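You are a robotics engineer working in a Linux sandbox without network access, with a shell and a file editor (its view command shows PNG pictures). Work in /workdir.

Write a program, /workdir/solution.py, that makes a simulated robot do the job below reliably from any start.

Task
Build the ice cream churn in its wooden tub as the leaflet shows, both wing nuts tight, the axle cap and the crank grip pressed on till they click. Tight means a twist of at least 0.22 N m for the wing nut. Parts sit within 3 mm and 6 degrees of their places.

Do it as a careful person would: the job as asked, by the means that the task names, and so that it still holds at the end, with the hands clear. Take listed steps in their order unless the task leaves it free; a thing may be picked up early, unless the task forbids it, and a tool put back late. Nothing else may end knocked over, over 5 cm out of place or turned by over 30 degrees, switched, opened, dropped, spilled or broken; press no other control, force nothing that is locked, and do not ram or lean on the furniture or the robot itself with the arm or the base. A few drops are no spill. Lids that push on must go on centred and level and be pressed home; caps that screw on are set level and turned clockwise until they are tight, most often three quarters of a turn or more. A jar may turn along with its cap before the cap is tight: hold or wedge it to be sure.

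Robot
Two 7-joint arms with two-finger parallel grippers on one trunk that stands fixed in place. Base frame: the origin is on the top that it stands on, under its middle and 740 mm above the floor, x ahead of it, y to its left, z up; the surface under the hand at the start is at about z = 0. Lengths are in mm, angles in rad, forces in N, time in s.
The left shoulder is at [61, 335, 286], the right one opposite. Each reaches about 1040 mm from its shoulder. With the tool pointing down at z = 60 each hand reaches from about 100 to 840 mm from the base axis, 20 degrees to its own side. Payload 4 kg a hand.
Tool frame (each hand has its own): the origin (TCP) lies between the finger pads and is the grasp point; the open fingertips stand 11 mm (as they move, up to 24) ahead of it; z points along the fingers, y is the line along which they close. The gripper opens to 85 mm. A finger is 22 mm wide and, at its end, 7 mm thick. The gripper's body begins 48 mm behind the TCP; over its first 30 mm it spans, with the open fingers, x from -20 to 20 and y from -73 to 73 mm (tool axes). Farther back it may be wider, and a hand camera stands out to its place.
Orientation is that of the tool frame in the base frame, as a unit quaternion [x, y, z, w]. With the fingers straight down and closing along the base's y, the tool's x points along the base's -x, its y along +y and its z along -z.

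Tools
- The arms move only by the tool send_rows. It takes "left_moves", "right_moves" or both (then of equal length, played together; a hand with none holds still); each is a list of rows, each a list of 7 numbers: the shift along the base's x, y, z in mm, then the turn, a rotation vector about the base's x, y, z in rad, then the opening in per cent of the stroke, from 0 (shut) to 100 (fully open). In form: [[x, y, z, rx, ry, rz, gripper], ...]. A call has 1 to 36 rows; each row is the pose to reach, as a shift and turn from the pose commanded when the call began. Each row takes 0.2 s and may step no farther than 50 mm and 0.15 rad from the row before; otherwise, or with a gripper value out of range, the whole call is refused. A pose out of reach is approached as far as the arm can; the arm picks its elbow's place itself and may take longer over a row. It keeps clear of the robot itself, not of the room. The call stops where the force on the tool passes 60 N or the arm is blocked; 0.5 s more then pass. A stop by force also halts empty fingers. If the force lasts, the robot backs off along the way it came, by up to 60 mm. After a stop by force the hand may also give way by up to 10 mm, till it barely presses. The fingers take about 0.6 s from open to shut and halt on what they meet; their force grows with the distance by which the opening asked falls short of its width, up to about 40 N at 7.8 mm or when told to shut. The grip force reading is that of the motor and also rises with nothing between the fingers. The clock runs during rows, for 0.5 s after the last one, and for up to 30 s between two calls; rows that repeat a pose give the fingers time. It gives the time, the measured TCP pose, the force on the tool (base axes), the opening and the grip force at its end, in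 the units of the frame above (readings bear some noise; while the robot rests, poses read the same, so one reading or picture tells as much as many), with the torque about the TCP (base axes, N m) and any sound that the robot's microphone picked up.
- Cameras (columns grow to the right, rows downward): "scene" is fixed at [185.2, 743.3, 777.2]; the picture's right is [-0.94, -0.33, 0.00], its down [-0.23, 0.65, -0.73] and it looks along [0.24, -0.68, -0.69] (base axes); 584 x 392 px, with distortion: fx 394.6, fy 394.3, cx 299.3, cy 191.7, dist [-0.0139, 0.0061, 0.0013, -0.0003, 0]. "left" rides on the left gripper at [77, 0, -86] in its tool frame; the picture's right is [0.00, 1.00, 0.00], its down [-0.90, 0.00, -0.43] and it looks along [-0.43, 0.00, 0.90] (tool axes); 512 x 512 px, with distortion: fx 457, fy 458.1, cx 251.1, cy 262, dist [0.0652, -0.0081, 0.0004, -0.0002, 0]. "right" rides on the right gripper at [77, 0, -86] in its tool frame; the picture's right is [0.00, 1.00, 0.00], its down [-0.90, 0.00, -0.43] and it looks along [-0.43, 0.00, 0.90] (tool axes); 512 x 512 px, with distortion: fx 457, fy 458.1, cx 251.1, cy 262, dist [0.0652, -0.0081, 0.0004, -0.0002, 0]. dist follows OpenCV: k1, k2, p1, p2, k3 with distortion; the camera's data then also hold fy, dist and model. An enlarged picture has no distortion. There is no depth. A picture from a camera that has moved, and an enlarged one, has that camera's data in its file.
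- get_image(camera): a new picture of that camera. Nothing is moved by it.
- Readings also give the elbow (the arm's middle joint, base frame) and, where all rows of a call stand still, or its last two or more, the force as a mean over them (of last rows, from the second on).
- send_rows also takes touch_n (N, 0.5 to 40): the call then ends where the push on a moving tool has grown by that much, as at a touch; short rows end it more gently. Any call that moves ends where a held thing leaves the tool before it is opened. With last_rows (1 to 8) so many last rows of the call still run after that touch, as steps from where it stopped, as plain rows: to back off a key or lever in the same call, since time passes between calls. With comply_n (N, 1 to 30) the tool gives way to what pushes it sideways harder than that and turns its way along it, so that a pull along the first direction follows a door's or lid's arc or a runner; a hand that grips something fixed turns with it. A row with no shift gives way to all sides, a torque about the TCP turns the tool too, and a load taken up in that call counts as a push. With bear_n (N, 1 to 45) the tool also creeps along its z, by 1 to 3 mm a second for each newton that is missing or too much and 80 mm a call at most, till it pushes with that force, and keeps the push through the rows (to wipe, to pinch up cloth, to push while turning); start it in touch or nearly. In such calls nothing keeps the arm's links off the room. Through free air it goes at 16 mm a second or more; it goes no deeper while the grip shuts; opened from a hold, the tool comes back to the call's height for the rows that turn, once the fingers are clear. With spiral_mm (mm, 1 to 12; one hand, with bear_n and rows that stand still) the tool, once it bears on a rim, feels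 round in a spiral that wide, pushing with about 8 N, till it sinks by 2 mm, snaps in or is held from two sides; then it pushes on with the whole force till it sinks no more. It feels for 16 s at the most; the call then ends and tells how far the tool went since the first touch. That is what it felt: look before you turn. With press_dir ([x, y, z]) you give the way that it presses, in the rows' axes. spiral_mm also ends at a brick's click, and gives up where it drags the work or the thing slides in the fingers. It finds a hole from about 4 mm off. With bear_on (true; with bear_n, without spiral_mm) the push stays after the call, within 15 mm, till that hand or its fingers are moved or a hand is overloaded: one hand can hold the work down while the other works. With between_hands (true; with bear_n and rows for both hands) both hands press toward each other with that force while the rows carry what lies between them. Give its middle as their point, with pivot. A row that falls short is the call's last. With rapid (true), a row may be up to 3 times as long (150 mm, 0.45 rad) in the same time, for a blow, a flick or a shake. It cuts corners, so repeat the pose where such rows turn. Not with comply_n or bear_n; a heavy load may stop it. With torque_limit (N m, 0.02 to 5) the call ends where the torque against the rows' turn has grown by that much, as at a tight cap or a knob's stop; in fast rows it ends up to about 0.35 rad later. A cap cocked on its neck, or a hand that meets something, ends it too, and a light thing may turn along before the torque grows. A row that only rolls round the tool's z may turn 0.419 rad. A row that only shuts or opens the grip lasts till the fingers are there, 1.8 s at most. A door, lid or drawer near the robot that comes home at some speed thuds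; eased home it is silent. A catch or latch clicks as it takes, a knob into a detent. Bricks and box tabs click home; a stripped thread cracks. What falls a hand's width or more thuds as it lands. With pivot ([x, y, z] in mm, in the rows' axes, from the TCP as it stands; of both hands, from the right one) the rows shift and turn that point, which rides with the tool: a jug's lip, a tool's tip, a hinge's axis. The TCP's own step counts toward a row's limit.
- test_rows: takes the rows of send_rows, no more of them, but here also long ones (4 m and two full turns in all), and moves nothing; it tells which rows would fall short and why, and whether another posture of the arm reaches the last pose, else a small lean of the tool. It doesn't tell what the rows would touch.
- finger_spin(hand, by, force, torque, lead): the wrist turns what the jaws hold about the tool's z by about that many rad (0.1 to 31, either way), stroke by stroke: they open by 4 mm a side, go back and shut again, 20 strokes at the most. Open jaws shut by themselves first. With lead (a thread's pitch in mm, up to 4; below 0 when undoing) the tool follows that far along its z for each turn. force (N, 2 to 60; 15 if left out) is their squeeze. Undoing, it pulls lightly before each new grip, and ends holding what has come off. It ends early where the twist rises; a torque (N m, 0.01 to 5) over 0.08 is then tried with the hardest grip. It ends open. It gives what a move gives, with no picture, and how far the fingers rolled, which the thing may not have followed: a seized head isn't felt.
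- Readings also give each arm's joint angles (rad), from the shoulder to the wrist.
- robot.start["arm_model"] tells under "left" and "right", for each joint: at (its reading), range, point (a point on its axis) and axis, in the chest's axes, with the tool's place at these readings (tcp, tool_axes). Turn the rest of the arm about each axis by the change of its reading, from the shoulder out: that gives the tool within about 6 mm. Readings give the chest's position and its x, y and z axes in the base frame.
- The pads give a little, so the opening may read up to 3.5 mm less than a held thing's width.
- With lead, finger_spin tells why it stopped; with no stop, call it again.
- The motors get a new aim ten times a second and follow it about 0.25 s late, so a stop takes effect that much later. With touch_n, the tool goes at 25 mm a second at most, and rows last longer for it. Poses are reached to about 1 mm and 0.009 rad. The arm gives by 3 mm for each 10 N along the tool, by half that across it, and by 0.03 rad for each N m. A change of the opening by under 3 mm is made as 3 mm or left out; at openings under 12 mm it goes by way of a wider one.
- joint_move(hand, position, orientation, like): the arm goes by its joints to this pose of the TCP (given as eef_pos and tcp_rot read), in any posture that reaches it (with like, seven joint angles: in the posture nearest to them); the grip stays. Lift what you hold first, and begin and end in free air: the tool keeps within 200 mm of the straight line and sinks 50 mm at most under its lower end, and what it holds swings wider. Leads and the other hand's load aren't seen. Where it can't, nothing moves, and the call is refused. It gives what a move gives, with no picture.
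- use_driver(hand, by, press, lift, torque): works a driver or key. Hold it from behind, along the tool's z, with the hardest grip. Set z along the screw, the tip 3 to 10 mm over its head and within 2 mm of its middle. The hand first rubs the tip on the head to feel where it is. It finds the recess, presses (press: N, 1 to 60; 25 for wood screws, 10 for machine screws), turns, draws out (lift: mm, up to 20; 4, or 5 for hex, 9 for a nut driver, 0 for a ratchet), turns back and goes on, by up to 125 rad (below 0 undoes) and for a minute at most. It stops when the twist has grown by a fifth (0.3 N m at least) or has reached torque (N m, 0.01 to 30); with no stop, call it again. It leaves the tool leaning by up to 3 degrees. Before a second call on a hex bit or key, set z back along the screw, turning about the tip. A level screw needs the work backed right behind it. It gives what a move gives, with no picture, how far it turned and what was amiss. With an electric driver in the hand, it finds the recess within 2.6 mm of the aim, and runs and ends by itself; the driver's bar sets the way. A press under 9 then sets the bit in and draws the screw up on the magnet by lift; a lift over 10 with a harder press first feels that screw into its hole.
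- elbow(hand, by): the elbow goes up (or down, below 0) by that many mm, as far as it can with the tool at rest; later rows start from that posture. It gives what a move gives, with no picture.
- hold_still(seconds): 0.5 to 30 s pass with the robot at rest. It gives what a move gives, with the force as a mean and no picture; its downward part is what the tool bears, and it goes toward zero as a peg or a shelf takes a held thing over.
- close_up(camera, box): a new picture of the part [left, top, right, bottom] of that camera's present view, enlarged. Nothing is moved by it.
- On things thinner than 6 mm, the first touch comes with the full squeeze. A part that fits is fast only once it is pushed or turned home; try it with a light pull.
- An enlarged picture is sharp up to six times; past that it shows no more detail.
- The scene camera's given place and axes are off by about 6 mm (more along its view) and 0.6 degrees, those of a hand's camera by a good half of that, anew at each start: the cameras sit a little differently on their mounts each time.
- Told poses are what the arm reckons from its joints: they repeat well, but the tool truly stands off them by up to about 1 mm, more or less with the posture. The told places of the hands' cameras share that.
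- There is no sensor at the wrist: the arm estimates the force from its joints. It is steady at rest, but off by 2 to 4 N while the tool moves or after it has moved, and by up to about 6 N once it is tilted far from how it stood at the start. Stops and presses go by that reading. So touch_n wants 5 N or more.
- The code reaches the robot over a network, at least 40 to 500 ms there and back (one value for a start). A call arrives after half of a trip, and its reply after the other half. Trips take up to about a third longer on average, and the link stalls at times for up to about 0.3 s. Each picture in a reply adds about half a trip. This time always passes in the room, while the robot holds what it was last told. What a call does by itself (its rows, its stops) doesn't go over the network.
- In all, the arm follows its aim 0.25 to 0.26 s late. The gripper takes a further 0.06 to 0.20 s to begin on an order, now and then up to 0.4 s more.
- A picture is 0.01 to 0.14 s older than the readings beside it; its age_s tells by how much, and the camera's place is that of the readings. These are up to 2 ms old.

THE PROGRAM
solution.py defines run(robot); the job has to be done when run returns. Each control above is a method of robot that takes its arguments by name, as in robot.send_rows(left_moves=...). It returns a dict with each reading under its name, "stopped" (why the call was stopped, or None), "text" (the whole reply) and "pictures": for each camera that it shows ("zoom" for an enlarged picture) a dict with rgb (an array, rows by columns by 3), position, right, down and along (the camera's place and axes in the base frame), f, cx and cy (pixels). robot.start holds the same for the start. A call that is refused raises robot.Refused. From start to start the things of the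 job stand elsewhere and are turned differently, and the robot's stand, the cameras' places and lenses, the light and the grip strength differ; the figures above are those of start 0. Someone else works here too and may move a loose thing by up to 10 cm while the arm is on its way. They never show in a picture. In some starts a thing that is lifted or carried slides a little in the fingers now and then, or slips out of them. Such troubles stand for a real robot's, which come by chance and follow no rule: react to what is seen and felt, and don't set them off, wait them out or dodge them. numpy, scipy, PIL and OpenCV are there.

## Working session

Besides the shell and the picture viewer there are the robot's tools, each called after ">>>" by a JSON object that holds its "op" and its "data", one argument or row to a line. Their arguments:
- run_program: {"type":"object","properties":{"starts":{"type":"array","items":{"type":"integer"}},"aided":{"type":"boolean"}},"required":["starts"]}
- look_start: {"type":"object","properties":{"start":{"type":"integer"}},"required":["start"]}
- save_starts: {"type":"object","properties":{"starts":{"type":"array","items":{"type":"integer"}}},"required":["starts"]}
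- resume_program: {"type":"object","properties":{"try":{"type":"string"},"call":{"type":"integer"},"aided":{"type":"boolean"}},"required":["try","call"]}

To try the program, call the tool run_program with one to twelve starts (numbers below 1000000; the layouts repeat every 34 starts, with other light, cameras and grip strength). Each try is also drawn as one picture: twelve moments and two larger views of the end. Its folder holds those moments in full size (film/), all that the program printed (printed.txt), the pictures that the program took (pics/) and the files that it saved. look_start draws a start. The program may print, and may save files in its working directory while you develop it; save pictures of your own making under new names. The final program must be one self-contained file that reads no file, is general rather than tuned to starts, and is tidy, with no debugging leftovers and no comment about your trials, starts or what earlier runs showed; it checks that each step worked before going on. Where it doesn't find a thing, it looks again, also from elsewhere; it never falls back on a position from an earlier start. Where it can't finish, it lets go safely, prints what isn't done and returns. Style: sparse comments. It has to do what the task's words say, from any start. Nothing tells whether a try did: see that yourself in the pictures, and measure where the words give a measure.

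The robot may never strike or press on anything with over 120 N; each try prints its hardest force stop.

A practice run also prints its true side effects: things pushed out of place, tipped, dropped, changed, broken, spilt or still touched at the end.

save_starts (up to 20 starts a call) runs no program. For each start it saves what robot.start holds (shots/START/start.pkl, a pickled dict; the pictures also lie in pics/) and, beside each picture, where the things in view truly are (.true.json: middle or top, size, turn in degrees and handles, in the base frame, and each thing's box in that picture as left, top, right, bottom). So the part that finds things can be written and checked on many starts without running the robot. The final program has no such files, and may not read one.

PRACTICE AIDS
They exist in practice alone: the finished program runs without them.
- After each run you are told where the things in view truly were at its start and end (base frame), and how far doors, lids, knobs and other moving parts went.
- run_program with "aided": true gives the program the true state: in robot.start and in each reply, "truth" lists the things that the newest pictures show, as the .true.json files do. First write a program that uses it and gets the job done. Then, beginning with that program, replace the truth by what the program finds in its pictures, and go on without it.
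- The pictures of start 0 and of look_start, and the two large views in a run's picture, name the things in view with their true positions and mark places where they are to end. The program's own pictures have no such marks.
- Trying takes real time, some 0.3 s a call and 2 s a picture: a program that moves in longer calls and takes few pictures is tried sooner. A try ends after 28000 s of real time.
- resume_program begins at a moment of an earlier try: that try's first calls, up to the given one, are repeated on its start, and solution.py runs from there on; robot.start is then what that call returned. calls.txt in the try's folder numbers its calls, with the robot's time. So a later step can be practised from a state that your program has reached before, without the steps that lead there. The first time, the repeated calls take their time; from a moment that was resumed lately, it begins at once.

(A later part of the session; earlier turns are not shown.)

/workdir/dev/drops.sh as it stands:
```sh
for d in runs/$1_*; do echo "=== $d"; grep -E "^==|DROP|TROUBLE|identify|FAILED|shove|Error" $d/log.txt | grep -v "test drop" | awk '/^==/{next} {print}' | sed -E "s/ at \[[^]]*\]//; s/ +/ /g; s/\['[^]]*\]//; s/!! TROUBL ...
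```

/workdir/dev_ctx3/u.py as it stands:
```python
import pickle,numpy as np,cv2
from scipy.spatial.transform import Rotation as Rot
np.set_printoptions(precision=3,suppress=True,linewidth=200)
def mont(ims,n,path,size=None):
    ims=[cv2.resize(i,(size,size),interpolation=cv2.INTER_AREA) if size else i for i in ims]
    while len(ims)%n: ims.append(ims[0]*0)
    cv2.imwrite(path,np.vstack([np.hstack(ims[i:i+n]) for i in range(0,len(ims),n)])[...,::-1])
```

>>> {"op": "run_program", "data": {
  "starts": [31,32,33,0],
  "aided": true
}}

```text
start 31: the program ran to its end; ended at 3668 s after 1796 calls; force stops 0; side effects: none; picture: runs/035_start31/film.png
truly, at the start (base frame, mm): freezer block middle [373.0, 425.0, 66.0], turned -158.0 degrees; freezer block middle [207.0, 318.0, 66.0], turned -52.0 degrees; cream can middle [536.0, 265.0, 64.0], turned -96.0 degrees; churn paddle middle [354.0, -341.0, 86.0], turned 15.0 degrees; clear churn cover middle [405.0, 295.0, 11.0], turned 103.0 degrees; churn bridge middle [462.0, -40.0, 26.0], turned -83.0 degrees; brass bush middle [211.0, 254.0, 9.0], turned -127.0 degrees; small gear middle [282.0, 215.0, 5.0], turned -99.0 degrees; large gear middle [255.0, -178.0, 11.0], turned 77.0 degrees; crank arm middle [118.0, -67.0, 15.0], turned -14.0 degrees; wing nut middle [436.0, 172.0, 9.0], turned -37.0 degrees; wing nut middle [56.0, -220.0, 9.0], turned -35.0 degrees; axle cap middle [428.0, -207.0, 8.0], turned 170.0 degrees; wooden crank grip middle [129.0, 95.0, 12.0], turned 119.0 degrees; churn tub middle [295.0, 50.0, 90.0], turned -90.0 degrees; leaflet middle [699.0, 50.0, 133.0], turned -90.0 degrees
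truly, at the end (base frame, mm): freezer block middle [360.0, 52.0, 78.0], turned -90.0 degrees; freezer block middle [229.0, 51.0, 78.0], turned -90.0 degrees; cream can middle [295.0, 51.0, 76.0], turned -170.0 degrees; churn paddle middle [295.0, 51.0, 102.0], turned 149.0 degrees; clear churn cover middle [295.0, 51.0, 145.0], turned 60.0 degrees; churn bridge middle [295.0, 52.0, 185.0], turned 90.0 degrees; small gear middle [296.0, 52.0, 184.0], turned -116.0 degrees; large gear middle [298.0, -4.0, 181.0], turned 150.0 degrees; crank arm middle [315.0, 18.0, 201.0], turned 60.0 degrees; wing nut middle [295.0, -60.0, 179.0], turned -50.0 degrees; wing nut middle [295.0, 164.0, 179.0], turned 47.0 degrees; axle cap middle [300.0, -9.0, 204.0], turned -85.0 degrees; wooden crank grip middle [337.0, 47.0, 211.0], turned 48.0 degrees
Trouble: [1367s] the bridge is not where it was.
Trouble: [1583s] the wing nut is not where it was.
Trouble: [2097s] the bush is not where it was.
Trouble: [2497s] the large gear is not in its seat.
Trouble: [2810s] the crank grip needs another grasp.
Trouble: [3035s] the axle cap is not where it was.
Trouble: [3224s] there is no place for the axle cap.
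Trouble: [3415s] the axle cap did not click.
Trouble: [3435s] the axle cap did not click.
Trouble: [3451s] the axle cap did not click.
Trouble: [3467s] the axle cap did not click.
FAILED axle cap
Trouble: [3502s] the crank is not where it should be.
Trouble: [3520s] the crank is not where it should be.
Trouble: [3540s] the crank is not where it should be.
Trouble: [3559s] the crank is not where it should be.
Trouble: [3579s] the crank is not where it should be.
Trouble: [3596s] the crank is not where it should be.
Trouble: [3609s] the crank is not where it should be.
Trouble: [3622s] the crank is not where it should be.
Trouble: [3636s] the crank is not where it should be.
Trouble: [3649s] the crank is not where it should be.
Trouble: [3658s] the crank does not turn.
gave up at []

start 32: the program ran to its end; ended at 2037 s after 1146 calls; force stops 0; side effects: none; picture: runs/035_start32/film.png
truly, at the start (base frame, mm): freezer block middle [271.0, 64.0, 66.0], turned -120.0 degrees; freezer block middle [-33.0, 88.0, 66.0], turned -2.0 degrees; cream can middle [224.0, -41.0, 64.0], turned -37.0 degrees; churn paddle middle [641.0, -507.0, 86.0], turned 67.0 degrees; clear churn cover middle [98.0, 199.0, 11.0], turned -148.0 degrees; churn bridge middle [553.0, -341.0, 26.0], turned 35.0 degrees; brass bush middle [232.0, -353.0, 9.0], turned -175.0 degrees; small gear middle [156.0, -143.0, 5.0], turned 150.0 degrees; large gear middle [741.0, -242.0, 11.0], turned 58.0 degrees; crank arm middle [527.0, -137.0, 15.0], turned 156.0 degrees; wing nut middle [390.0, -86.0, 9.0], turned -48.0 degrees; wing nut middle [149.0, -264.0, 9.0], turned 144.0 degrees; axle cap middle [465.0, -603.0, 8.0], turned 56.0 degrees; wooden crank grip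 middle [363.0, -588.0, 12.0], turned -101.0 degrees; leaflet middle [566.0, 59.0, 133.0], turned -49.0 degrees; churn tub middle [350.0, -216.0, 90.0], turned -45.0 degrees
truly, at the end (base frame, mm): freezer block middle [397.0, -169.0, 78.0], turned 135.0 degrees; freezer block middle [303.0, -262.0, 78.0], turned -46.0 degrees; cream can middle [350.0, -216.0, 76.0], turned -112.0 degrees; churn paddle middle [351.0, -216.0, 102.0], turned 136.0 degrees; clear churn cover middle [351.0, -215.0, 145.0], turned -151.0 degrees; churn bridge middle [350.0, -215.0, 185.0], turned -45.0 degrees; brass bush middle [351.0, -215.0, 169.0], turned -158.0 degrees; small gear middle [350.0, -216.0, 183.0], turned 44.0 degrees; large gear middle [385.0, -250.0, 189.0], turned -45.0 degrees; crank arm middle [404.0, -269.0, 206.0], turned -46.0 degrees; wing nut middle [429.0, -295.0, 179.0], turned -93.0 degrees; wing nut middle [271.0, -136.0, 179.0], turned 122.0 degrees; axle cap middle [384.0, -249.0, 209.0], turned 58.0 degrees; wooden crank grip middle [428.0, -295.0, 219.0], turned -89.0 degrees
Trouble: [530s] the wing nut left the fingers.
Trouble: [1661s] the crank grip left the fingers.
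done

start 33: the program ran to its end; ended at 917 s after 493 calls; force stops 0; side effects: none; picture: runs/035_start33/film.png
truly, at the start (base frame, mm): freezer block middle [720.0, 59.0, 66.0], turned 69.0 degrees; freezer block middle [810.0, -102.0, 66.0], turned 62.0 degrees; cream can middle [665.0, -156.0, 64.0], turned 85.0 degrees; churn paddle middle [423.0, 307.0, 86.0], turned -125.0 degrees; clear churn cover middle [942.0, -125.0, 11.0], turned 42.0 degrees; churn bridge middle [248.0, -264.0, 26.0], turned -168.0 degrees; brass bush middle [573.0, -188.0, 9.0], turned 66.0 degrees; small gear middle [731.0, 222.0, 5.0], turned -105.0 degrees; large gear middle [500.0, -175.0, 11.0], turned 78.0 degrees; crank arm middle [348.0, -145.0, 15.0], turned 134.0 degrees; wing nut middle [798.0, 64.0, 9.0], turned 161.0 degrees; wing nut middle [262.0, -22.0, 9.0], turned -6.0 degrees; axle cap middle [413.0, 180.0, 8.0], turned 173.0 degrees; wooden crank grip middle [344.0, -38.0, 12.0], turned -26.0 degrees; churn tub middle [550.0, 5.0, 90.0], turned -180.0 degrees; leaflet middle [646.0, -364.0, 133.0], turned -179.0 degrees
truly, at the end (base frame, mm): freezer block middle [550.0, -62.0, 78.0], turned 0.0 degrees; freezer block middle [564.0, -9.0, 35.0], turned -112.0 degrees; cream can middle [332.0, 94.0, 64.0], turned -173.0 degrees; churn paddle middle [423.0, 307.0, 86.0], turned -125.0 degrees; clear churn cover middle [942.0, -125.0, 11.0], turned 42.0 degrees; churn bridge middle [248.0, -264.0, 26.0], turned -168.0 degrees; brass bush middle [573.0, -188.0, 9.0], turned 66.0 degrees; small gear middle [731.0, 222.0, 5.0], turned -105.0 degrees; large gear middle [500.0, -175.0, 11.0], turned 78.0 degrees; crank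 arm middle [348.0, -145.0, 15.0], turned 134.0 degrees; wing nut middle [798.0, 64.0, 9.0], turned 161.0 degrees; wing nut middle [262.0, -22.0, 9.0], turned -6.0 degrees; axle cap middle [413.0, 180.0, 8.0], turned 173.0 degrees; wooden crank grip middle [344.0, -38.0, 12.0], turned -26.0 degrees
Trouble: [423s] the freezer block can't be taken from where it is.
Trouble: [466s] the freezer block can't be taken from where it is.
Trouble: [509s] the freezer block can't be taken from where it is.
FAILED freezer block
Trouble: [693s] something is in the way.
Trouble: [718s] something is in the way.
Trouble: [743s] something is in the way.
Trouble: [794s] something is in the way.
Trouble: [819s] something is in the way.
Trouble: [843s] something is in the way.
FAILED cream can
Trouble: [891s] stop.
gave up at cream can

start 0: the program ran to its end; ended at 738 s after 350 calls; force stops 0; side effects: none; picture: runs/035_start0/film.png
truly, at the start (base frame, mm): freezer block middle [344.0, 179.0, 66.0], turned -44.0 degrees; freezer block middle [521.0, 70.0, 66.0], turned 139.0 degrees; cream can middle [574.0, 232.0, 64.0], turned 108.0 degrees; churn paddle middle [353.0, -324.0, 86.0], turned 41.0 degrees; clear churn cover middle [497.0, 381.0, 11.0], turned -126.0 degrees; churn bridge middle [397.0, -189.0, 26.0], turned -164.0 degrees; brass bush middle [310.0, 238.0, 9.0], turned 68.0 degrees; small gear middle [160.0, 89.0, 5.0], turned -150.0 degrees; large gear middle [124.0, -125.0, 11.0], turned 83.0 degrees; crank arm middle [670.0, -255.0, 15.0], turned -89.0 degrees; wing nut middle [412.0, 230.0, 9.0], turned -136.0 degrees; wing nut middle [551.0, -16.0, 9.0], turned 139.0 degrees; axle cap middle [165.0, -213.0, 8.0], turned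 -150.0 degrees; wooden crank grip middle [259.0, -310.0, 12.0], turned -33.0 degrees; churn tub middle [345.0, 0.0, 90.0], turned -90.0 degrees; leaflet middle [749.0, 36.0, 133.0], turned -90.0 degrees
truly, at the end (base frame, mm): freezer block middle [412.0, 0.0, 78.0], turned -90.0 degrees; freezer block middle [335.0, -17.0, 36.0], turned 172.0 degrees; cream can middle [514.0, 125.0, 64.0], turned -141.0 degrees; churn paddle middle [353.0, -324.0, 86.0], turned 41.0 degrees; clear churn cover middle [497.0, 381.0, 11.0], turned -126.0 degrees; churn bridge middle [397.0, -189.0, 26.0], turned -164.0 degrees; brass bush middle [345.0, 146.0, 9.0], turned 57.0 degrees; small gear middle [160.0, 89.0, 5.0], turned -150.0 degrees; large gear middle [124.0, -125.0, 11.0], turned 83.0 degrees; crank arm middle [670.0, -255.0, 15.0], turned -89.0 degrees; wing nut middle [483.0, 298.0, 8.0], turned 1.0 degrees; wing nut middle [551.0, -16.0, 9.0], turned 139.0 degrees; axle cap middle [165.0, -213.0, 8.0], turned -150.0 degrees; wooden crank grip middle [259.0, -310.0, 12.0], turned -33.0 degrees
Trouble: [386s] the freezer block can't be taken from where it is.
Trouble: [429s] the freezer block can't be taken from where it is.
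Trouble: [472s] the freezer block can't be taken from where it is.
FAILED freezer block
Trouble: [548s] something is in the way.
Trouble: [574s] something is in the way.
Trouble: [600s] something is in the way.
Trouble: [658s] something is in the way.
Trouble: [685s] something is in the way.
FAILED cream can
Trouble: [712s] stop.
gave up at cream can
```

```bash
cd /workdir; bash dev/drops.sh 035
```

```text
=== runs/035_start0
 DROP freezer block way [-127. 11. 262. -0. -0. -149.]
 [35] identify/search_churn freezer block ok=False seed=[359. 158. 212.] rank=3.0 rel=0.26 lean=144 true-est=[ 160.7 -98.8 -151.2] yaw=139.0 tilt=0 13
 [57] identify/examine freezer block ok=True seed=[381. 362. 11.] rank=20.5 rel=1.05 lean=90 true-est=[ 0.5 1.8 -0. ] yaw=-49.0 tilt=90 13s
 [72] identify/examine freezer block ok=True seed=[ 544. -268. 65.] rank=15.0 rel=1.10 lean=0 true-est=[-0. 0.5 0.5] yaw=-179.0 tilt=0 14s
 DROP freezer block way [-53. 7. 206. -0. -0. 19.]
 [86] identify/search_churn freezer block ok=True seed=[335. -19. 60.] rank=19.1 rel=1.11 lean=85 true-est=[-0.1 2.6 2.6] yaw=171.0 tilt=82 17s
 Stuck the freezer block can't be taken from where it is 
 [89] identify/search_churn freezer block ok=True seed=[335. -19. 60.] rank=19.0 rel=1.10 lean=84 true-est=[0.1 2.8 2.3] yaw=171.0 tilt=82 17s
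 Stuck the freezer block can't be taken from where it is 
 [92] identify/search_churn freezer block ok=True seed=[335. -19. 60.] rank=17.4 rel=0.99 lean=98 true-est=[-1.1 -6.1 4.3] yaw=171.0 tilt=82 17s
 Stuck the freezer block can't be taken from where it is 
FAILED freezer block
 Trouble something is in the way 
 Trouble something is in the way 
 Trouble something is in the way 
 Trouble something is in the way 
 Trouble something is in the way 
FAILED cream can
 Trouble stop 
=== runs/035_start31
 DROP freezer block way [-59. 56. 189. -0. -0. 20.]
 [65] identify/examine freezer block ok=True seed=[421. 111. 36.] rank=16.3 rel=1.05 lean=85 true-est=[ 2. 0. -2.3] yaw=40.0 tilt=85 13s
 [79] identify/examine freezer block ok=True seed=[ 380. -136. 65.] rank=15.5 rel=1.08 lean=0 true-est=[-0.1 0.9 0.5] yaw=-120.0 tilt=0 13s
 DROP freezer block way [-45. -88. 139. -0. 0. 5.]
 [95] identify/examine freezer block ok=True seed=[181. 216. 28.] rank=12.1 rel=0.70 lean=90 true-est=[-15.8 30. -0. ] yaw=-153.0 tilt=90 14s
 [118] identify/examine freezer block ok=True seed=[ 336. -153. 11.] rank=19.3 rel=1.12 lean=85 true-est=[-1.3 2.4 2.1] yaw=68.0 tilt=85 15s
 [131] identify/examine freezer block ok=True seed=[ 380. -135. 65.] rank=12.0 rel=0.98 lean=180 true-est=[ 0. 1.6 10.5] yaw=-150.0 tilt=0 15s
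 [142] identify/examine freezer block ok=True seed=[ 387. -140. 24.] rank=14.6 rel=1.01 lean=94 true-est=[ 3.6 -1.7 2.3] yaw=28.0 tilt=90 16s
 [157] identify/examine freezer block ok=True seed=[ 325. -108. 66.] rank=18.1 rel=1.11 lean=90 true-est=[-1.2 1.2 -0. ] yaw=-103.0 tilt=90 16s
 [182] identify/examine freezer block ok=True seed=[ 449. -187. 11.] rank=20.2 rel=1.11 lean=90 true-est=[-1.8 2. -0. ] yaw=42.0 tilt=90 15s
 [207] identify/examine freezer block ok=True seed=[ 448. -184. 11.] rank=20.4 rel=1.12 lean=90 true-est=[-1.4 1.8 0. ] yaw=-125.0 tilt=90 15s
 [232] identify/examine freezer block ok=True seed=[ 458. -179. 11.] rank=20.2 rel=1.12 lean=90 true-est=[-1.1 1.8 -0. ] yaw=44.0 tilt=90 14s
 [258] identify/examine freezer block ok=True seed=[ 451. -177. 11.] rank=20.1 rel=1.13 lean=90 true-est=[-1.3 1.2 0. ] yaw=-110.0 tilt=90 14s
 [283] identify/examine freezer block ok=True seed=[ 454. -167. 11.] rank=20.4 rel=1.15 lean=90 true-est=[-0.6 2.1 0. ] yaw=69.0 tilt=90 13s
 [293] identify/examine freezer block ok=True seed=[ 382. -141. 65.] rank=14.4 rel=1.06 lean=0 true-est=[-0.5 0.6 0.5] yaw=-116.0 tilt=0 14s
 Missed the bridge is not where it was 
 [333] identify/examine bridge ok=True seed=[ 343. -165. 9.] rank=34.3 rel=1.03 lean=0 true-est=[-0.2 0.9 0.5] yaw=-95.0 tilt=0 33s
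 DROP bridge way [ 141. 54. 340. -17. 28. -145.]
 [342] identify/examine bridge ok=True seed=[ 334. -113. 76.] rank=35.8 rel=1.06 lean=0 true-est=[-0.2 2.4 0.5] yaw=-104.0 tilt=0 38s
 Missed the wing nut is not where it was 
 [371] identify/examine wing nut ok=True seed=[409. 197. 8.] rank=14.6 rel=0.98 lean=0 true-est=[-1.1 1.2 -0. ] yaw=-60.0 tilt=0 17s
 Missed the bush is not where it was 
 [437] identify/examine bush ok=True seed=[241. 271. 11.] rank=21.1 rel=1.12 lean=0 true-est=[-0.9 1.4 -0. ] yaw=-75.0 tilt=0 5s
 DROP large gear way [141. 23. 265. 0. 0. -6.]
 [467] identify/examine large gear ok=False seed=[ 350. -103. 76.] rank=3.5 rel=0.18 lean=90 true-est=[ 2. -25.9 -21.2] yaw=17.0 tilt=180 13s
 [487] identify/examine large gear ok=True seed=[ 350. -146. 14.] rank=24.7 rel=1.20 lean=180 true-est=[-0.2 1.7 -0. ] yaw=17.0 tilt=180 14s
 [519] identify/examine large gear ok=True seed=[ 422. -116. 8.] rank=26.3 rel=1.12 lean=0 true-est=[-0. 0.2 -0. ] yaw=-150.0 tilt=0 15s
 Lost the large gear is not in its seat 
 [529] identify/search_churn large gear ok=True seed=[292. 9. 196.] rank=21.2 rel=1.02 lean=1 true-est=[-0.7 1.4 0.1] yaw=180.0 tilt=0 16s
 DROP crank way [ 11. 111. 179. 0. 0. 111.]
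 [552] identify/examine crank ok=False seed=[454. -30. 44.] rank=11.9 rel=0.51 lean=97 true-est=[ 7.5 -0.6 2.4] yaw=41.0 tilt=0 30s
 [558] identify/examine crank ok=True seed=[494. -22. 7.] rank=28.8 rel=1.03 lean=0 true-est=[-0.9 1.9 -0. ] yaw=41.0 tilt=0 30s
 Trouble the crank grip needs another grasp 
 DROP crank grip way [-17. 52. 210. -2. -2. 94.]
 [595] identify/examine crank grip ok=True seed=[414. 1. 20.] rank=18.0 rel=1.05 lean=84 true-est=[-0.9 1.5 -0.5] yaw=-174.0 tilt=85 4s
 [620] identify/examine crank grip ok=True seed=[ 441. -105. 20.] rank=14.9 rel=1.00 lean=0 true-est=[-0.8 1.7 0. ] yaw=21.0 tilt=0 3s
 Missed the axle cap is not where it was 
 [653] identify/examine axle cap ok=True seed=[ 310. -213. 8.] rank=13.6 rel=1.04 lean=0 true-est=[-0.3 1.1 -0. ] yaw=-118.0 tilt=0 4s
 DROP axle cap way [ 97. 25. 271. 0. -0. 85.]
 [675] identify/examine axle cap ok=True seed=[ 197. -111. 12.] rank=13.2 rel=1.05 lean=86 true-est=[-1.1 0.8 -0.3] yaw=-99.0 tilt=86 3s
 [704] identify/examine axle cap ok=True seed=[ 436. -108. 8.] rank=13.5 rel=1.04 lean=180 true-est=[0. 0.5 2.7] yaw=-37.0 tilt=0 4s
 Trouble there is no place for the axle cap 
 [737] identify/examine axle cap ok=True seed=[ 440. -109. 11.] rank=12.6 rel=0.98 lean=86 true-est=[ 0.8 0.8 -0.3] yaw=-64.0 tilt=86 3s
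 [766] identify/examine axle cap ok=True seed=[ 439. -105. 8.] rank=12.3 rel=1.00 lean=0 true-est=[-0.1 0.5 0. ] yaw=-77.0 tilt=0 3s
 Trouble the axle cap did not click 
 Trouble the axle cap did not click 
 Trouble the axle cap did not click 
 Trouble the axle cap did not click 
FAILED axle cap
 Trouble the crank is not where it should be 
 Trouble the crank is not where it should be 
 Trouble the crank is not where it should be 
 Trouble the crank is not where it should be 
 Trouble the crank is not where it should be 
 Trouble the crank is not where it should be 
 Trouble the crank is not where it should be 
 Trouble the crank is not where it should be 
 Trouble the crank is not where it should be 
 Trouble the crank is not where it should be 
 Trouble the crank does not turn 
=== runs/035_start32
 DROP cover over [ 2. 0. 204. 0. -0. -90.]
 [74] identify/search_churn cover ok=True seed=[ 347. -218. 148.] rank=20.5 rel=1.38 lean=0 true-est=[0.8 0.3 0.4] yaw=-156.0 tilt=0 5s
 Lost the wing nut left the fingers 
 [116] identify/examine wing nut ok=True seed=[236. -5. 10.] rank=13.8 rel=0.94 lean=0 true-est=[ 0.5 -0. -0. ] yaw=-70.0 tilt=0 16s
 DROP wing nut way [-166. 81. 262. -2. 0. 159.]
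 [139] identify/examine wing nut ok=True seed=[289. -40. 8.] rank=12.8 rel=0.87 lean=0 true-est=[ 0.5 0.7 -0. ] yaw=-58.0 tilt=0 16s
 DROP small gear way [-107. -36. 263. -0. 0. 40.]
 [195] identify/search_churn small gear ok=False seed=[ 203. -209. 204.] rank=3.3 rel=0.31 lean=102 true-est=[ -62.8 -78.9 -206.4] yaw=-178.0 tilt=0 8
 [196] identify/search_churn small gear ok=False seed=[ 203. -289. 228.] rank=0.6 rel=0.09 lean=70 true-est=[ -66. 13.2 -239.7] yaw=-178.0 tilt=0 9s
 [214] identify/examine small gear ok=True seed=[ 133. -278. 6.] rank=18.9 rel=1.06 lean=0 true-est=[ 1.1 -0.5 0. ] yaw=-178.0 tilt=0 10s
 [241] identify/examine small gear ok=True seed=[235. -5. 6.] rank=20.1 rel=1.11 lean=0 true-est=[ 1.3 0.2 -0. ] yaw=120.0 tilt=0 10s
 DROP large gear over [ 48. 1. 233. -0. -1. 180.]
 [258] identify/search_churn large gear ok=True seed=[ 380. -250. 196.] rank=21.4 rel=1.02 lean=0 true-est=[0.9 0.5 0.8] yaw=135.0 tilt=0 15s
 DROP crank grip way [-162. 50. 211. -3. -2. 146.]
 [304] identify/examine crank grip ok=True seed=[281. -42. 12.] rank=15.8 rel=0.97 lean=84 true-est=[ 0.2 0.4 -0.5] yaw=-15.0 tilt=83 4s
 Lost the crank grip left the fingers 
 [326] identify/examine crank grip ok=True seed=[226. -4. 12.] rank=15.0 rel=0.90 lean=84 true-est=[-0.3 -0.2 -0.5] yaw=69.0 tilt=83 4s
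 [352] identify/examine crank grip ok=True seed=[236. -6. 20.] rank=13.6 rel=0.92 lean=0 true-est=[ 0.1 -0.1 0. ] yaw=73.0 tilt=0 4s
 DROP axle cap way [ 82. 6. 267. 0. 0. 73.]
 [365] identify/search_churn axle cap ok=True seed=[ 413. -274. 188.] rank=9.5 rel=0.79 lean=44 true-est=[-0. 1. -0.] yaw=52.0 tilt=45 3s
 [394] identify/examine axle cap ok=True seed=[235. -7. 8.] rank=13.6 rel=1.10 lean=0 true-est=[ 0.5 -0.1 0. ] yaw=37.0 tilt=0 4s
=== runs/035_start33
 DROP freezer block way [-153. -62. 83. -0. -0. 68.]
 [61] identify/examine freezer block ok=True seed=[753. 43. 11.] rank=20.0 rel=1.10 lean=90 true-est=[-1.5 1.1 -0. ] yaw=66.0 tilt=90 14s
 [84] identify/examine freezer block ok=True seed=[333. 95. 11.] rank=19.6 rel=1.08 lean=90 true-est=[0.1 0.9 0. ] yaw=-60.0 tilt=90 13s
 [98] identify/examine freezer block ok=True seed=[330. 94. 65.] rank=15.0 rel=1.10 lean=0 true-est=[0.8 0.2 0.5] yaw=-60.0 tilt=0 14s
 DROP freezer block way [ 43. -38. 190. -0. -0. -6.]
 [119] identify/search_churn freezer block ok=True seed=[556. -6. 60.] rank=17.8 rel=1.09 lean=82 true-est=[-0.8 1. 1.9] yaw=-112.0 tilt=83 18s
 Stuck the freezer block can't be taken from where it is 
 [124] identify/search_churn freezer block ok=True seed=[556. -6. 60.] rank=17.2 rel=0.98 lean=100 true-est=[ 7.1 -1.8 2.6] yaw=-112.0 tilt=83 17s
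 Stuck the freezer block can't be taken from where it is 
 [130] identify/search_churn freezer block ok=True seed=[556. -6. 60.] rank=17.4 rel=1.01 lean=95 true-est=[ 6.1 -1.5 3.2] yaw=-112.0 tilt=83 18s
 Stuck the freezer block can't be taken from where it is 
FAILED freezer block
 DROP cream can over [ 0. -1. 143. 0. -0. -120.]
 [138] identify/search_churn cream can ok=True seed=[524. 2. 92.] rank=25.8 rel=1.54 lean=16 true-est=[ 0.7 0.9 -0.1] yaw=65.0 tilt=16 6s
 [153] identify/examine cream can ok=True seed=[332. 93. 58.] rank=24.3 rel=1.46 lean=0 true-est=[-0.1 0.3 0. ] yaw=59.0 tilt=0 4s
 Trouble something is in the way 
 Trouble something is in the way 
 Trouble something is in the way 
 Trouble something is in the way 
 Trouble something is in the way 
 Trouble something is in the way 
FAILED cream can
 Trouble stop 
```

```bash
cd /workdir; awk '/^== 5/{p=1} /^== 6/{p=0} p' runs/035_start31/log.txt | grep -E "bridge|TROUBLE" | grep -v confirm | cut -c1-220; echo; awk '/^== 1 /{p=1} /^== 2/{p=0} p' runs/035_start31/log.txt | grep -E "plan|identify|TROUBLE|put_down.*touch" | sed -E 's/ +/ /g' | cut -c1-200
```

```text
== 5 bridge
  plan bridge right cost=0.2 w=34 tilt=0/0 from [462. -37.   0.  -0.   0. -83.] to [296.  49. 160.  -0.  -0. -90.] cpu=300
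   [325] locate_approach bridge d=[-10.    0.8   0.    0.    0.  136. ] sc=0.01>0.05/245 at [451.5 -36.2   0.   -0.   -0.   53.1] true-est=[-107.5 -120.8    0.5] yaw=-95.0 tilt=0
!! TROUBLE Missed the bridge is not where it was ['advance', 'pick', 'pick', 'approach']
   [328] fit_anyhow bridge d=[-0.  0. -0.  0. -0. -0.] sc=0.84>0.84/479 at [ 344.2 -157.9   -0.     0.    -0.   -95.5] true-est=[-0.2  0.9  0.5] yaw=-95.0 tilt=0
   [329] fit_anyhow bridge d=[-0.  0. -0.  0. -0. -0.] sc=0.84>0.84/479 at [ 344.2 -157.9   -0.     0.    -0.   -95.5] true-est=[-0.2  0.9  0.5] yaw=-95.0 tilt=0
   [330] fit_anyhow bridge d=[ 0.9  0.9 -0.   0.   0.  -0.2] sc=0.38>0.35/389 at [ 373.6 -113.5   24.1   82.6  -93.4  -55.4] true-est=[ -6.8 -45.1  13.1] yaw=-95.0 tilt=0
   [331] fit_anyhow bridge d=[ 1.  -1.3  0.   0.  -0.   0.1] sc=0.33>0.36/431 at [ 361.4 -143.5   22.   -64.7   74.4  -71.6] true-est=[-42.8 -11.    4. ] yaw=-95.0 tilt=0
   [332] fit_anyhow bridge d=[-0. -0. -0. -0. -0.  0.] sc=0.76>0.76/449 at [ 344.2 -157.7   -0.    -0.     0.    84.5] true-est=[-0.2  0.7  0.5] yaw=-95.0 tilt=0
   [333] identify/examine bridge ok=True seed=[ 343. -165.    9.] rank=34.3 rel=1.03 at [ 344.2 -157.9   -0.     0.    -0.   -95.5] lean=0 true-est=[-0.2  0.9  0.5] yaw=-95.0 tilt=0 33s
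  plan bridge right cost=1.5 w=34 tilt=0/0 from [ 344. -158.   -0.    0.   -0.  -95.] to [296.  49. 160.  -0.  -0. -90.] cpu=343
   [334] locate_approach bridge d=[   0.2    0.3    0.    -0.    -0.  -180. ] sc=0.86>0.86/202 at [ 344.4 -157.6    0.    -0.     0.    84.6] true-est=[-0.4  0.6  0.5] yaw=-95.0 tilt=0
   [335] approach bridge d=[-0.2  0.3  0.6 -0.   0.   0.2] sc=0.48>0.54/271 at [ 344.2 -157.3    0.6   -0.     0.    84.7] true-est=[-0.2  0.3 -0.1] yaw=-95.0 tilt=0
   [336] measure_hold bridge d=[-0.3  0.   0.2  0.2 13.2  0.1] sc=0.02>0.38/171 at [ 343.7 -158.3  140.8   -9.5   10.7   84.1] true-est=[-0.3  0.6 -0.7] yaw=-95.0 tilt=13
   DROP bridge way [ 141.   54.  340.  -17.   28. -145.]
!! TROUBLE test drop of bridge (way)
   [338] fit_anyhow bridge d=[-0. -0.  0. -0. -0. -0.] sc=0.87>0.87/477 at [ 406.2 -125.4    0.    -0.    -0.  -104.4] true-est=[-0.2  2.4  0.5] yaw=-104.0 tilt=0
   [339] fit_anyhow bridge d=[-0. -0.  0. -0. -0. -0.] sc=0.87>0.87/477 at [ 406.2 -125.4    0.    -0.    -0.  -104.4] true-est=[-0.2  2.4  0.5] yaw=-104.0 tilt=0
   [340] fit_anyhow bridge d=[-1.5 -0.9 -0.  -0.  -0.  -0.4] sc=0.29>0.33/416 at [ 381.7 -126.9   22.   -58.4   82.4  -79.9] true-est=[-0.1 11.3  4. ] yaw=-104.0 tilt=0
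   [341] fit_anyhow bridge d=[ 0.  -0.1  0.  -0.  -0.  -0. ] sc=0.78>0.78/448 at [ 406.2 -125.2    0.    -0.     0.    75.6] true-est=[-0.2  2.2  0.5] yaw=-104.0 tilt=0
   [342] identify/examine bridge ok=True seed=[ 334. -113.   76.] rank=35.8 rel=1.06 at [ 406.2 -125.4    0.    -0.    -0.  -104.4] lean=0 true-est=[-0.2  2.4  0.5] yaw=-104.0 tilt=0 38s
  plan bridge right cost=0.8 w=34 tilt=0/0 from [ 406. -125.    0.   -0.   -0. -104.] to [296.  49. 160.  -0.  -0. -90.] cpu=386
   [343] locate_approach bridge d=[  -0.1    0.8    0.    -0.    -0.  -179.9] sc=0.81>0.86/203 at [ 406.1 -124.5    0.     0.     0.    75.6] true-est=[-0.1  1.5  0.5] yaw=-104.0 tilt=0
   [344] approach bridge d=[-0.1  0.1  0.3 -0.   0.   0. ] sc=0.55>0.56/278 at [ 406.  -124.4    0.3    0.     0.    75.6] true-est=[-0.   1.4  0.2] yaw=-104.0 tilt=0
   [345] measure_hold bridge d=[ 0.5  0.   0.   0.  -0.4 -0. ] sc=0.53>0.60/128 at [ 405.8 -124.1   30.1    0.4   -0.4   75.6] true-est=[ 0.2  0.3 -0.6] yaw=-104.0 tilt=0
   [346] measure_hold bridge d=[ 0.1  0.  -0.2  0.1  0.1  0.1] sc=0.57>0.58/128 at [295.9  49.6 210.2  -0.1  -0.2 -90.3] true-est=[-0.8  1.3 -0.7] yaw=90.0 tilt=0
   [348] measure_hold bridge d=[ 0.1  0.  -0.1  0.1 -0.   0. ] sc=0.58>0.58/128 at [295.8  49.5 209.9   0.3   0.1 -90.3] true-est=[-0.8  0.6 -0.4] yaw=90.0 tilt=1
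   [349] measure bridge d=[ 0.   0.2 -0.3  0.3 -0.   0. ] sc=0.50>0.50/211 at [295.5  49.4 160.4  -0.1   0.2 -90.3] true-est=[-0.6  0.7  0.1] yaw=90.0 tilt=0

 plan freezer block right cost=4.3 w=48 tilt=0/0 from [205. 316. 0. -0. 0. -53.] to [229. 50. 12. 0. -0. -90.] cpu=55
!! TROUBLE test drop of freezer block (way)
 [95] identify/examine freezer block ok=True seed=[181. 216. 28.] rank=12.1 rel=0.70 at [150.5 315.5 11. 88.2 20.8 20.8] lean=90 true-est=[-15.8 30. -0. ] yaw=-153.0 tilt=90 14s
 plan freezer block right cost=8.9 w=48 tilt=33/57 from [ 151. 316. 11. -27. 112. -112.] to [ 380. -135. 0. 0. 0. 60.] cpu=73
409 #213 put_down r [0.2, -1.5, -34.4, -0.0] {'touch_n': 7} part=[ 391.8 -140.6 35. ] F=[-0.2, -0.6, 1.6] w=47.9 the force on the tool changed by as much as was asked 
 [118] identify/examine freezer block ok=True seed=[ 336. -153. 11.] rank=19.3 rel=1.12 at [ 276.9 -129.8 10.1 77.4 46.1 59.5] lean=85 true-est=[-1.3 2.4 2.1] yaw=68.0 tilt=85 15s
 plan freezer block right cost=6.7 w=48 tilt=39/46 from [ 277. -130. 10. -49. 82. -83.] to [ 380. -135. 0. 0. 0. 30.] cpu=94
478 #240 put_down r [-0.1, -0.1, -24.3, -0.0] {'touch_n': 7} part=[ 380. -134.3 10.1] F=[-1.5, -2.4, 1.8] w=48.6 the force on the tool changed by as much as was asked 
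480 #241 put_down r [-0.0, 0.1, -12.1, 0.0] {'touch_n': 7} part=[ 380.1 -134.3 10.1] F=[-1.5, -2.3, 3.6] w=48.6 the force on the tool changed by as much as was asked 
 [131] identify/examine freezer block ok=True seed=[ 380. -135. 65.] rank=12.0 rel=0.98 at [ 380. -134.6 131. 46.4 -173.9 -0. ] lean=180 true-est=[ 0. 1.6 10.5] yaw=-150.0 tilt=0 15s
 plan freezer block right cost=7.1 w=22 tilt=20/64 from [ 380. -135. 131. -174. -46. 0.] to [ 436. -167. 37. -25. -94. -23.] cpu=116
552 #269 put_down r [-1.5, 0.7, -26.0, 0.0] {'touch_n': 7} part=[ 435.3 -167.5 42.6] F=[-1.1, -1.3, -2.8] w=22.0 
554 #270 put_down r [0.3, 0.1, -8.1, 0.0] {'touch_n': 7} part=[ 435.8 -167.8 41.3] F=[-2.2, -1.8, 0.0] w=22.0 the force on the tool changed by as much as was asked 
 [142] identify/examine freezer block ok=True seed=[ 387. -140. 24.] rank=14.6 rel=1.01 at [ 441.7 -167.7 36.1 -115.1 29. 107.4] lean=94 true-est=[ 3.6 -1.7 2.3] yaw=28.0 tilt=90 16s
 plan freezer block right cost=10.6 w=22 tilt=19/64 from [ 442. -168. 36. -23. -92. -22.] to [ 389. -140. 4. -3. -10. -30.] cpu=141
631 #300 put_down r [0.5, -0.1, -23.5, 0.0] {'touch_n': 7} part=[ 389.5 -140.4 23.2] F=[-0.3, -0.4, -1.5] w=22.0 the force on the tool changed by as much as was asked 
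633 #301 put_down r [0.1, -0.0, -21.0, 0.0] {'touch_n': 7} part=[ 389.7 -140.6 23.1] F=[0.4, -0.7, -2.0] w=22.0 the force on the tool changed by as much as was asked 
 [157] identify/examine freezer block ok=True seed=[ 325. -108. 66.] rank=18.1 rel=1.11 at [213.5 -81.8 11. 75.2 59.2 59.2] lean=90 true-est=[-1.2 1.2 -0. ] yaw=-103.0 tilt=90 16s
 plan freezer block right cost=6.4 w=48 tilt=44/46 from [214. -82. 11. 75. 59. 59.] to [ 380. -135. 0. -0. -0. -150.] cpu=162
714 #328 put_down r [0.5, -0.5, -18.4, -0.0] {'touch_n': 7} part=[ 380.6 -134. 6. ] F=[0.1, 1.0, 0.8] w=47.9 
716 #329 put_down r [-0.3, 0.0, -7.9, -0.0] {'touch_n': 7} part=[ 380.8 -134.8 5. ] F=[-0.9, 0.2, 0.3] w=47.9 the force on the tool changed by as much as was asked 
 [182] identify/examine freezer block ok=True seed=[ 449. -187. 11.] rank=20.2 rel=1.11 at [ 405.5 -137.8 11. -38.9 103.2 -103.2] lean=90 true-est=[-1.8 2. -0. ] yaw=42.0 tilt=90 15s
 plan freezer block right cost=5.7 w=48 tilt=44/46 from [ 406. -138. 11. -39. 103. -103.] to [ 380. -135. 0. 0. 0. 30.] cpu=184
784 #357 put_down r [-0.6, 0.3, -25.8, -0.0] {'touch_n': 7} part=[ 378.9 -134.2 9.2] F=[1.1, -0.5, 1.6] w=47.9 the force on the tool changed by as much as was asked 
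785 #358 put_down r [0.2, -0.1, -11.1, -0.0] {'touch_n': 7} part=[ 379.3 -134.3 9.2] F=[-0.1, -0.9, -0.2] w=47.9 the force on the tool changed by as much as was asked 
 [207] identify/examine freezer block ok=True seed=[ 448. -184. 11.] rank=20.4 rel=1.12 at [ 395.7 -146.3 11. -49.1 94.1 -94.1] lean=90 true-est=[-1.4 1.8 0. ] yaw=-125.0 tilt=90 15s
 plan freezer block right cost=6.1 w=48 tilt=44/46 from [ 396. -146. 11. 82. 43. 43.] to [ 380. -135. 0. -0. -0. -150.] cpu=204
858 #386 put_down r [-0.1, -0.3, -23.8, 0.0] {'touch_n': 7} part=[ 379.1 -135.5 10.3] F=[-0.4, -0.9, 1.3] w=47.9 the force on the tool changed by as much as was asked 
860 #387 put_down r [0.1, 0.2, -12.3, -0.0] {'touch_n': 7} part=[ 379.2 -135.6 10.2] F=[-0.1, -0.3, 1.0] w=47.9 the force on the tool changed by as much as was asked 
 [232] identify/examine freezer block ok=True seed=[ 458. -179. 11.] rank=20.2 rel=1.12 at [ 415.2 -131. 11. -40.4 102. -102. ] lean=90 true-est=[-1.1 1.8 -0. ] yaw=44.0 tilt=90 14s
 plan freezer block right cost=5.8 w=48 tilt=44/46 from [ 415. -131. 11. -40. 102. -102.] to [ 380. -135. 0. 0. 0. 30.] cpu=224
933 #415 put_down r [0.1, -0.3, -23.4, -0.0] {'touch_n': 7} part=[ 379.7 -134.3 10. ] F=[-0.3, -1.8, 3.3] w=47.9 the force on the tool changed by as much as was asked 
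934 #416 put_down r [-0.0, -0.4, -12.0, 0.0] {'touch_n': 7} part=[ 379.7 -134.7 10. ] F=[-0.6, -1.6, 1.6] w=47.9 the force on the tool changed by as much as was asked 
 [258] identify/examine freezer block ok=True seed=[ 451. -177. 11.] rank=20.1 rel=1.13 at [ 390.9 -154.3 11. -58.4 84.1 -84.1] lean=90 true-est=[-1.3 1.2 0. ] yaw=-110.0 tilt=90 14s
 plan freezer block right cost=8.4 w=48 tilt=44/46 from [ 391. -154. 11. 78. 54. 54.] to [ 380. -135. 0. -0. -0. -120.] cpu=243
1006 #444 put_down r [0.0, -0.0, -24.1, 0.0] {'touch_n': 7} part=[ 379.9 -134.8 11.5] F=[-0.7, -1.7, 0.0] w=47.9 the force on the tool changed by as much as was asked 
1007 #445 put_down r [-0.0, -0.1, -13.4, -0.0] {'touch_n': 7} part=[ 380. -134.8 11.5] F=[-1.2, -0.9, 0.3] w=47.9 the force on the tool changed by as much as was asked 
 [283] identify/examine freezer block ok=True seed=[ 454. -167. 11.] rank=20.4 rel=1.15 at [ 393.5 -143.7 11. -58.1 84.4 -84.4] lean=90 true-est=[-0.6 2.1 0. ] yaw=69.0 tilt=90 13s
 plan freezer block right cost=7.7 w=48 tilt=44/46 from [ 393. -144. 11. -58. 84. -84.] to [ 380. -135. 0. 0. 0. 60.] cpu=261
1082 #473 put_down r [0.1, -0.2, -24.0, 0.0] {'touch_n': 7} part=[ 379.5 -135. 11.9] F=[-0.3, -1.5, -0.3] w=47.9 the force on the tool changed by as much as was asked 
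1083 #474 put_down r [0.1, 0.0, -13.8, -0.0] {'touch_n': 7} part=[ 379.6 -135. 11.9] F=[-1.8, -0.8, -0.6] w=47.9 the force on the tool changed by as much as was asked 
 [293] identify/examine freezer block ok=True seed=[ 382. -141. 65.] rank=14.4 rel=1.06 at [ 382.5 -140.6 0. 0. 0. 63.7] lean=0 true-est=[-0.5 0.6 0.5] yaw=-116.0 tilt=0 14s
 plan freezer block right cost=2.5 w=48 tilt=0/0 from [ 382. -141. 0. -0. 0. -116.] to [229. 50. 12. 0. -0. -90.] cpu=278
```

```bash
cd /workdir; awk '/\[207\] identify/{p=1} /\[232\] identify/{p=0} p' runs/035_start31/log.txt | grep -v -E "fit_anyhow|confirm|rel=|scan| swing " | sed -E 's/ +/ /g' | cut -c1-220 | head -24; ls runs/035_start31/ | grep -E "dbg2(0[89]|1[0-2])"; cat dev/m.py
```

```text
 plan freezer block right cost=6.1 w=48 tilt=44/46 from [ 396. -146. 11. 82. 43. 43.] to [ 380. -135. 0. -0. -0. -150.] cpu=204
830 #373 approach r [0.0, 0.0, 0.0, 0.0] tcp=[ 367.3 -166.8 208.6] F=[1.6, -2.8, 0.2] w=64.0 
 [208] locate_approach freezerblock d=[-1.8 0.2 0. -0. 0. 0.3] sc=0.74>0.83/162 at [ 393.9 -146.1 11. 82.3 43.2 43.2] true-est=[0.2 1.3 0. ] yaw=-125.0 tilt=90
836 #376 approach r [-13.9, 9.6, -80.0, 0.0] tcp=[ 517.8 -231.6 53.7] F=[0.1, 0.0, -0.9] w=64.0 
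 [209] approach freezerblock d=[-0.2 0.1 -0.2 -0. -0. 0.2] sc=0.63>0.74/76 at [ 393.6 -146. 10.8 82.2 43.3 43.3] true-est=[0.4 1.1 0.2] yaw=-125.0 tilt=90
839 #378 approach r [-23.9, 16.7, -29.7, 0.0] {'touch_n': 12} tcp=[ 493.9 -215.2 25. ] F=[-0.9, -1.3, 0.1] w=64.0 
841 #379 pick r [0.0, 0.0, 0.0, 0.0] tcp=[ 494. -215.5 25.2] F=[-0.9, -1.5, 0.0] w=47.9 
843 #380 lift_clear r [-0.1, -0.2, 30.1, 0.0] {'touch_n': 20} part=[ 393.8 -146.3 41.3] F=[-1.1, -1.2, -2.0] w=47.9 
 [210] measure_hold freezerblock d=[-0.2 0.1 -1. 0.1 0.3 0.3] sc=0.54>0.76/69 at [ 394.3 -146.4 42.1 82. 43.4 42.8] true-est=[-1.2 1.7 -1.2] yaw=-125.0 tilt=90
 [211] measure_hold freezerblock d=[-0.1 -0.1 0.3 0. -0.1 -0.1] sc=0.85>0.87/69 at [ 381.1 -134.9 29.6 0.5 -0.4 -150.2] true-est=[-0.6 0.7 -0.1] yaw=30.0 tilt=0
858 #386 put_down r [-0.1, -0.3, -23.8, 0.0] {'touch_n': 7} part=[ 379.1 -135.5 10.3] F=[-0.4, -0.9, 1.3] w=47.9 the force on the tool changed by as much as was asked 
860 #387 put_down r [0.1, 0.2, -12.3, -0.0] {'touch_n': 7} part=[ 379.2 -135.6 10.2] F=[-0.1, -0.3, 1.0] w=47.9 the force on the tool changed by as much as was asked 
861 #388 back_off r [0.0, 0.0, 0.0, 0.0] tcp=[ 386.8 -147.1 131.9] F=[0.8, 0.4, 0.6] w=56.3 
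863 #389 back_off r [8.8, -15.1, 16.8, -0.0] tcp=[ 395. -161.6 148.5] F=[0.2, -0.3, 0.2] w=56.3 
865 #390 lift_clear r [-0.1, 0.1, 29.9, -0.0] {'touch_n': 20} tcp=[ 394.9 -162.1 178.8] F=[1.2, -0.7, -0.9] w=56.3 
880 #396 look_from r [0.0, 0.0, 0.0, 0.0] tcp=[ 408.6 -240. 210.4] F=[0.9, -1.3, 0.5] w=85.0 
dbg208.pkl
dbg208_locate_approach_freezerblock.jpg
dbg209.pkl
dbg209_approach_freezerblock.jpg
dbg210.pkl
dbg210_measure_hold_freezerblock.jpg
dbg211.pkl
dbg211_measure_hold_freezerblock.jpg
dbg212.pkl
dbg212_confirm_freezerblock.jpg
import sys,glob,cv2; sys.path.insert(0,'dev')
from u import mont
t=sys.argv[1]; n=int(sys.argv[2]); size=int(sys.argv[3]); ims=[]
for a in sys.argv[4:]:
    f=(glob.glob(f'runs/{t}/dbg{int(a[1:]):03d}_*.jpg') if a[0]=='d' else glob.glob(f'runs/{t}/pics/{int(a):03d}_*.png'))[0]
    im=cv2.resize(cv2.imread(f),(size,size),interpolation=cv2.INTER_AREA); cv2.putText(im,a,(3,14),0,0.5,(255,255,0),1); ims.append(im[...,::-1])
mont(ims,n,'/tmp/m.png')
```

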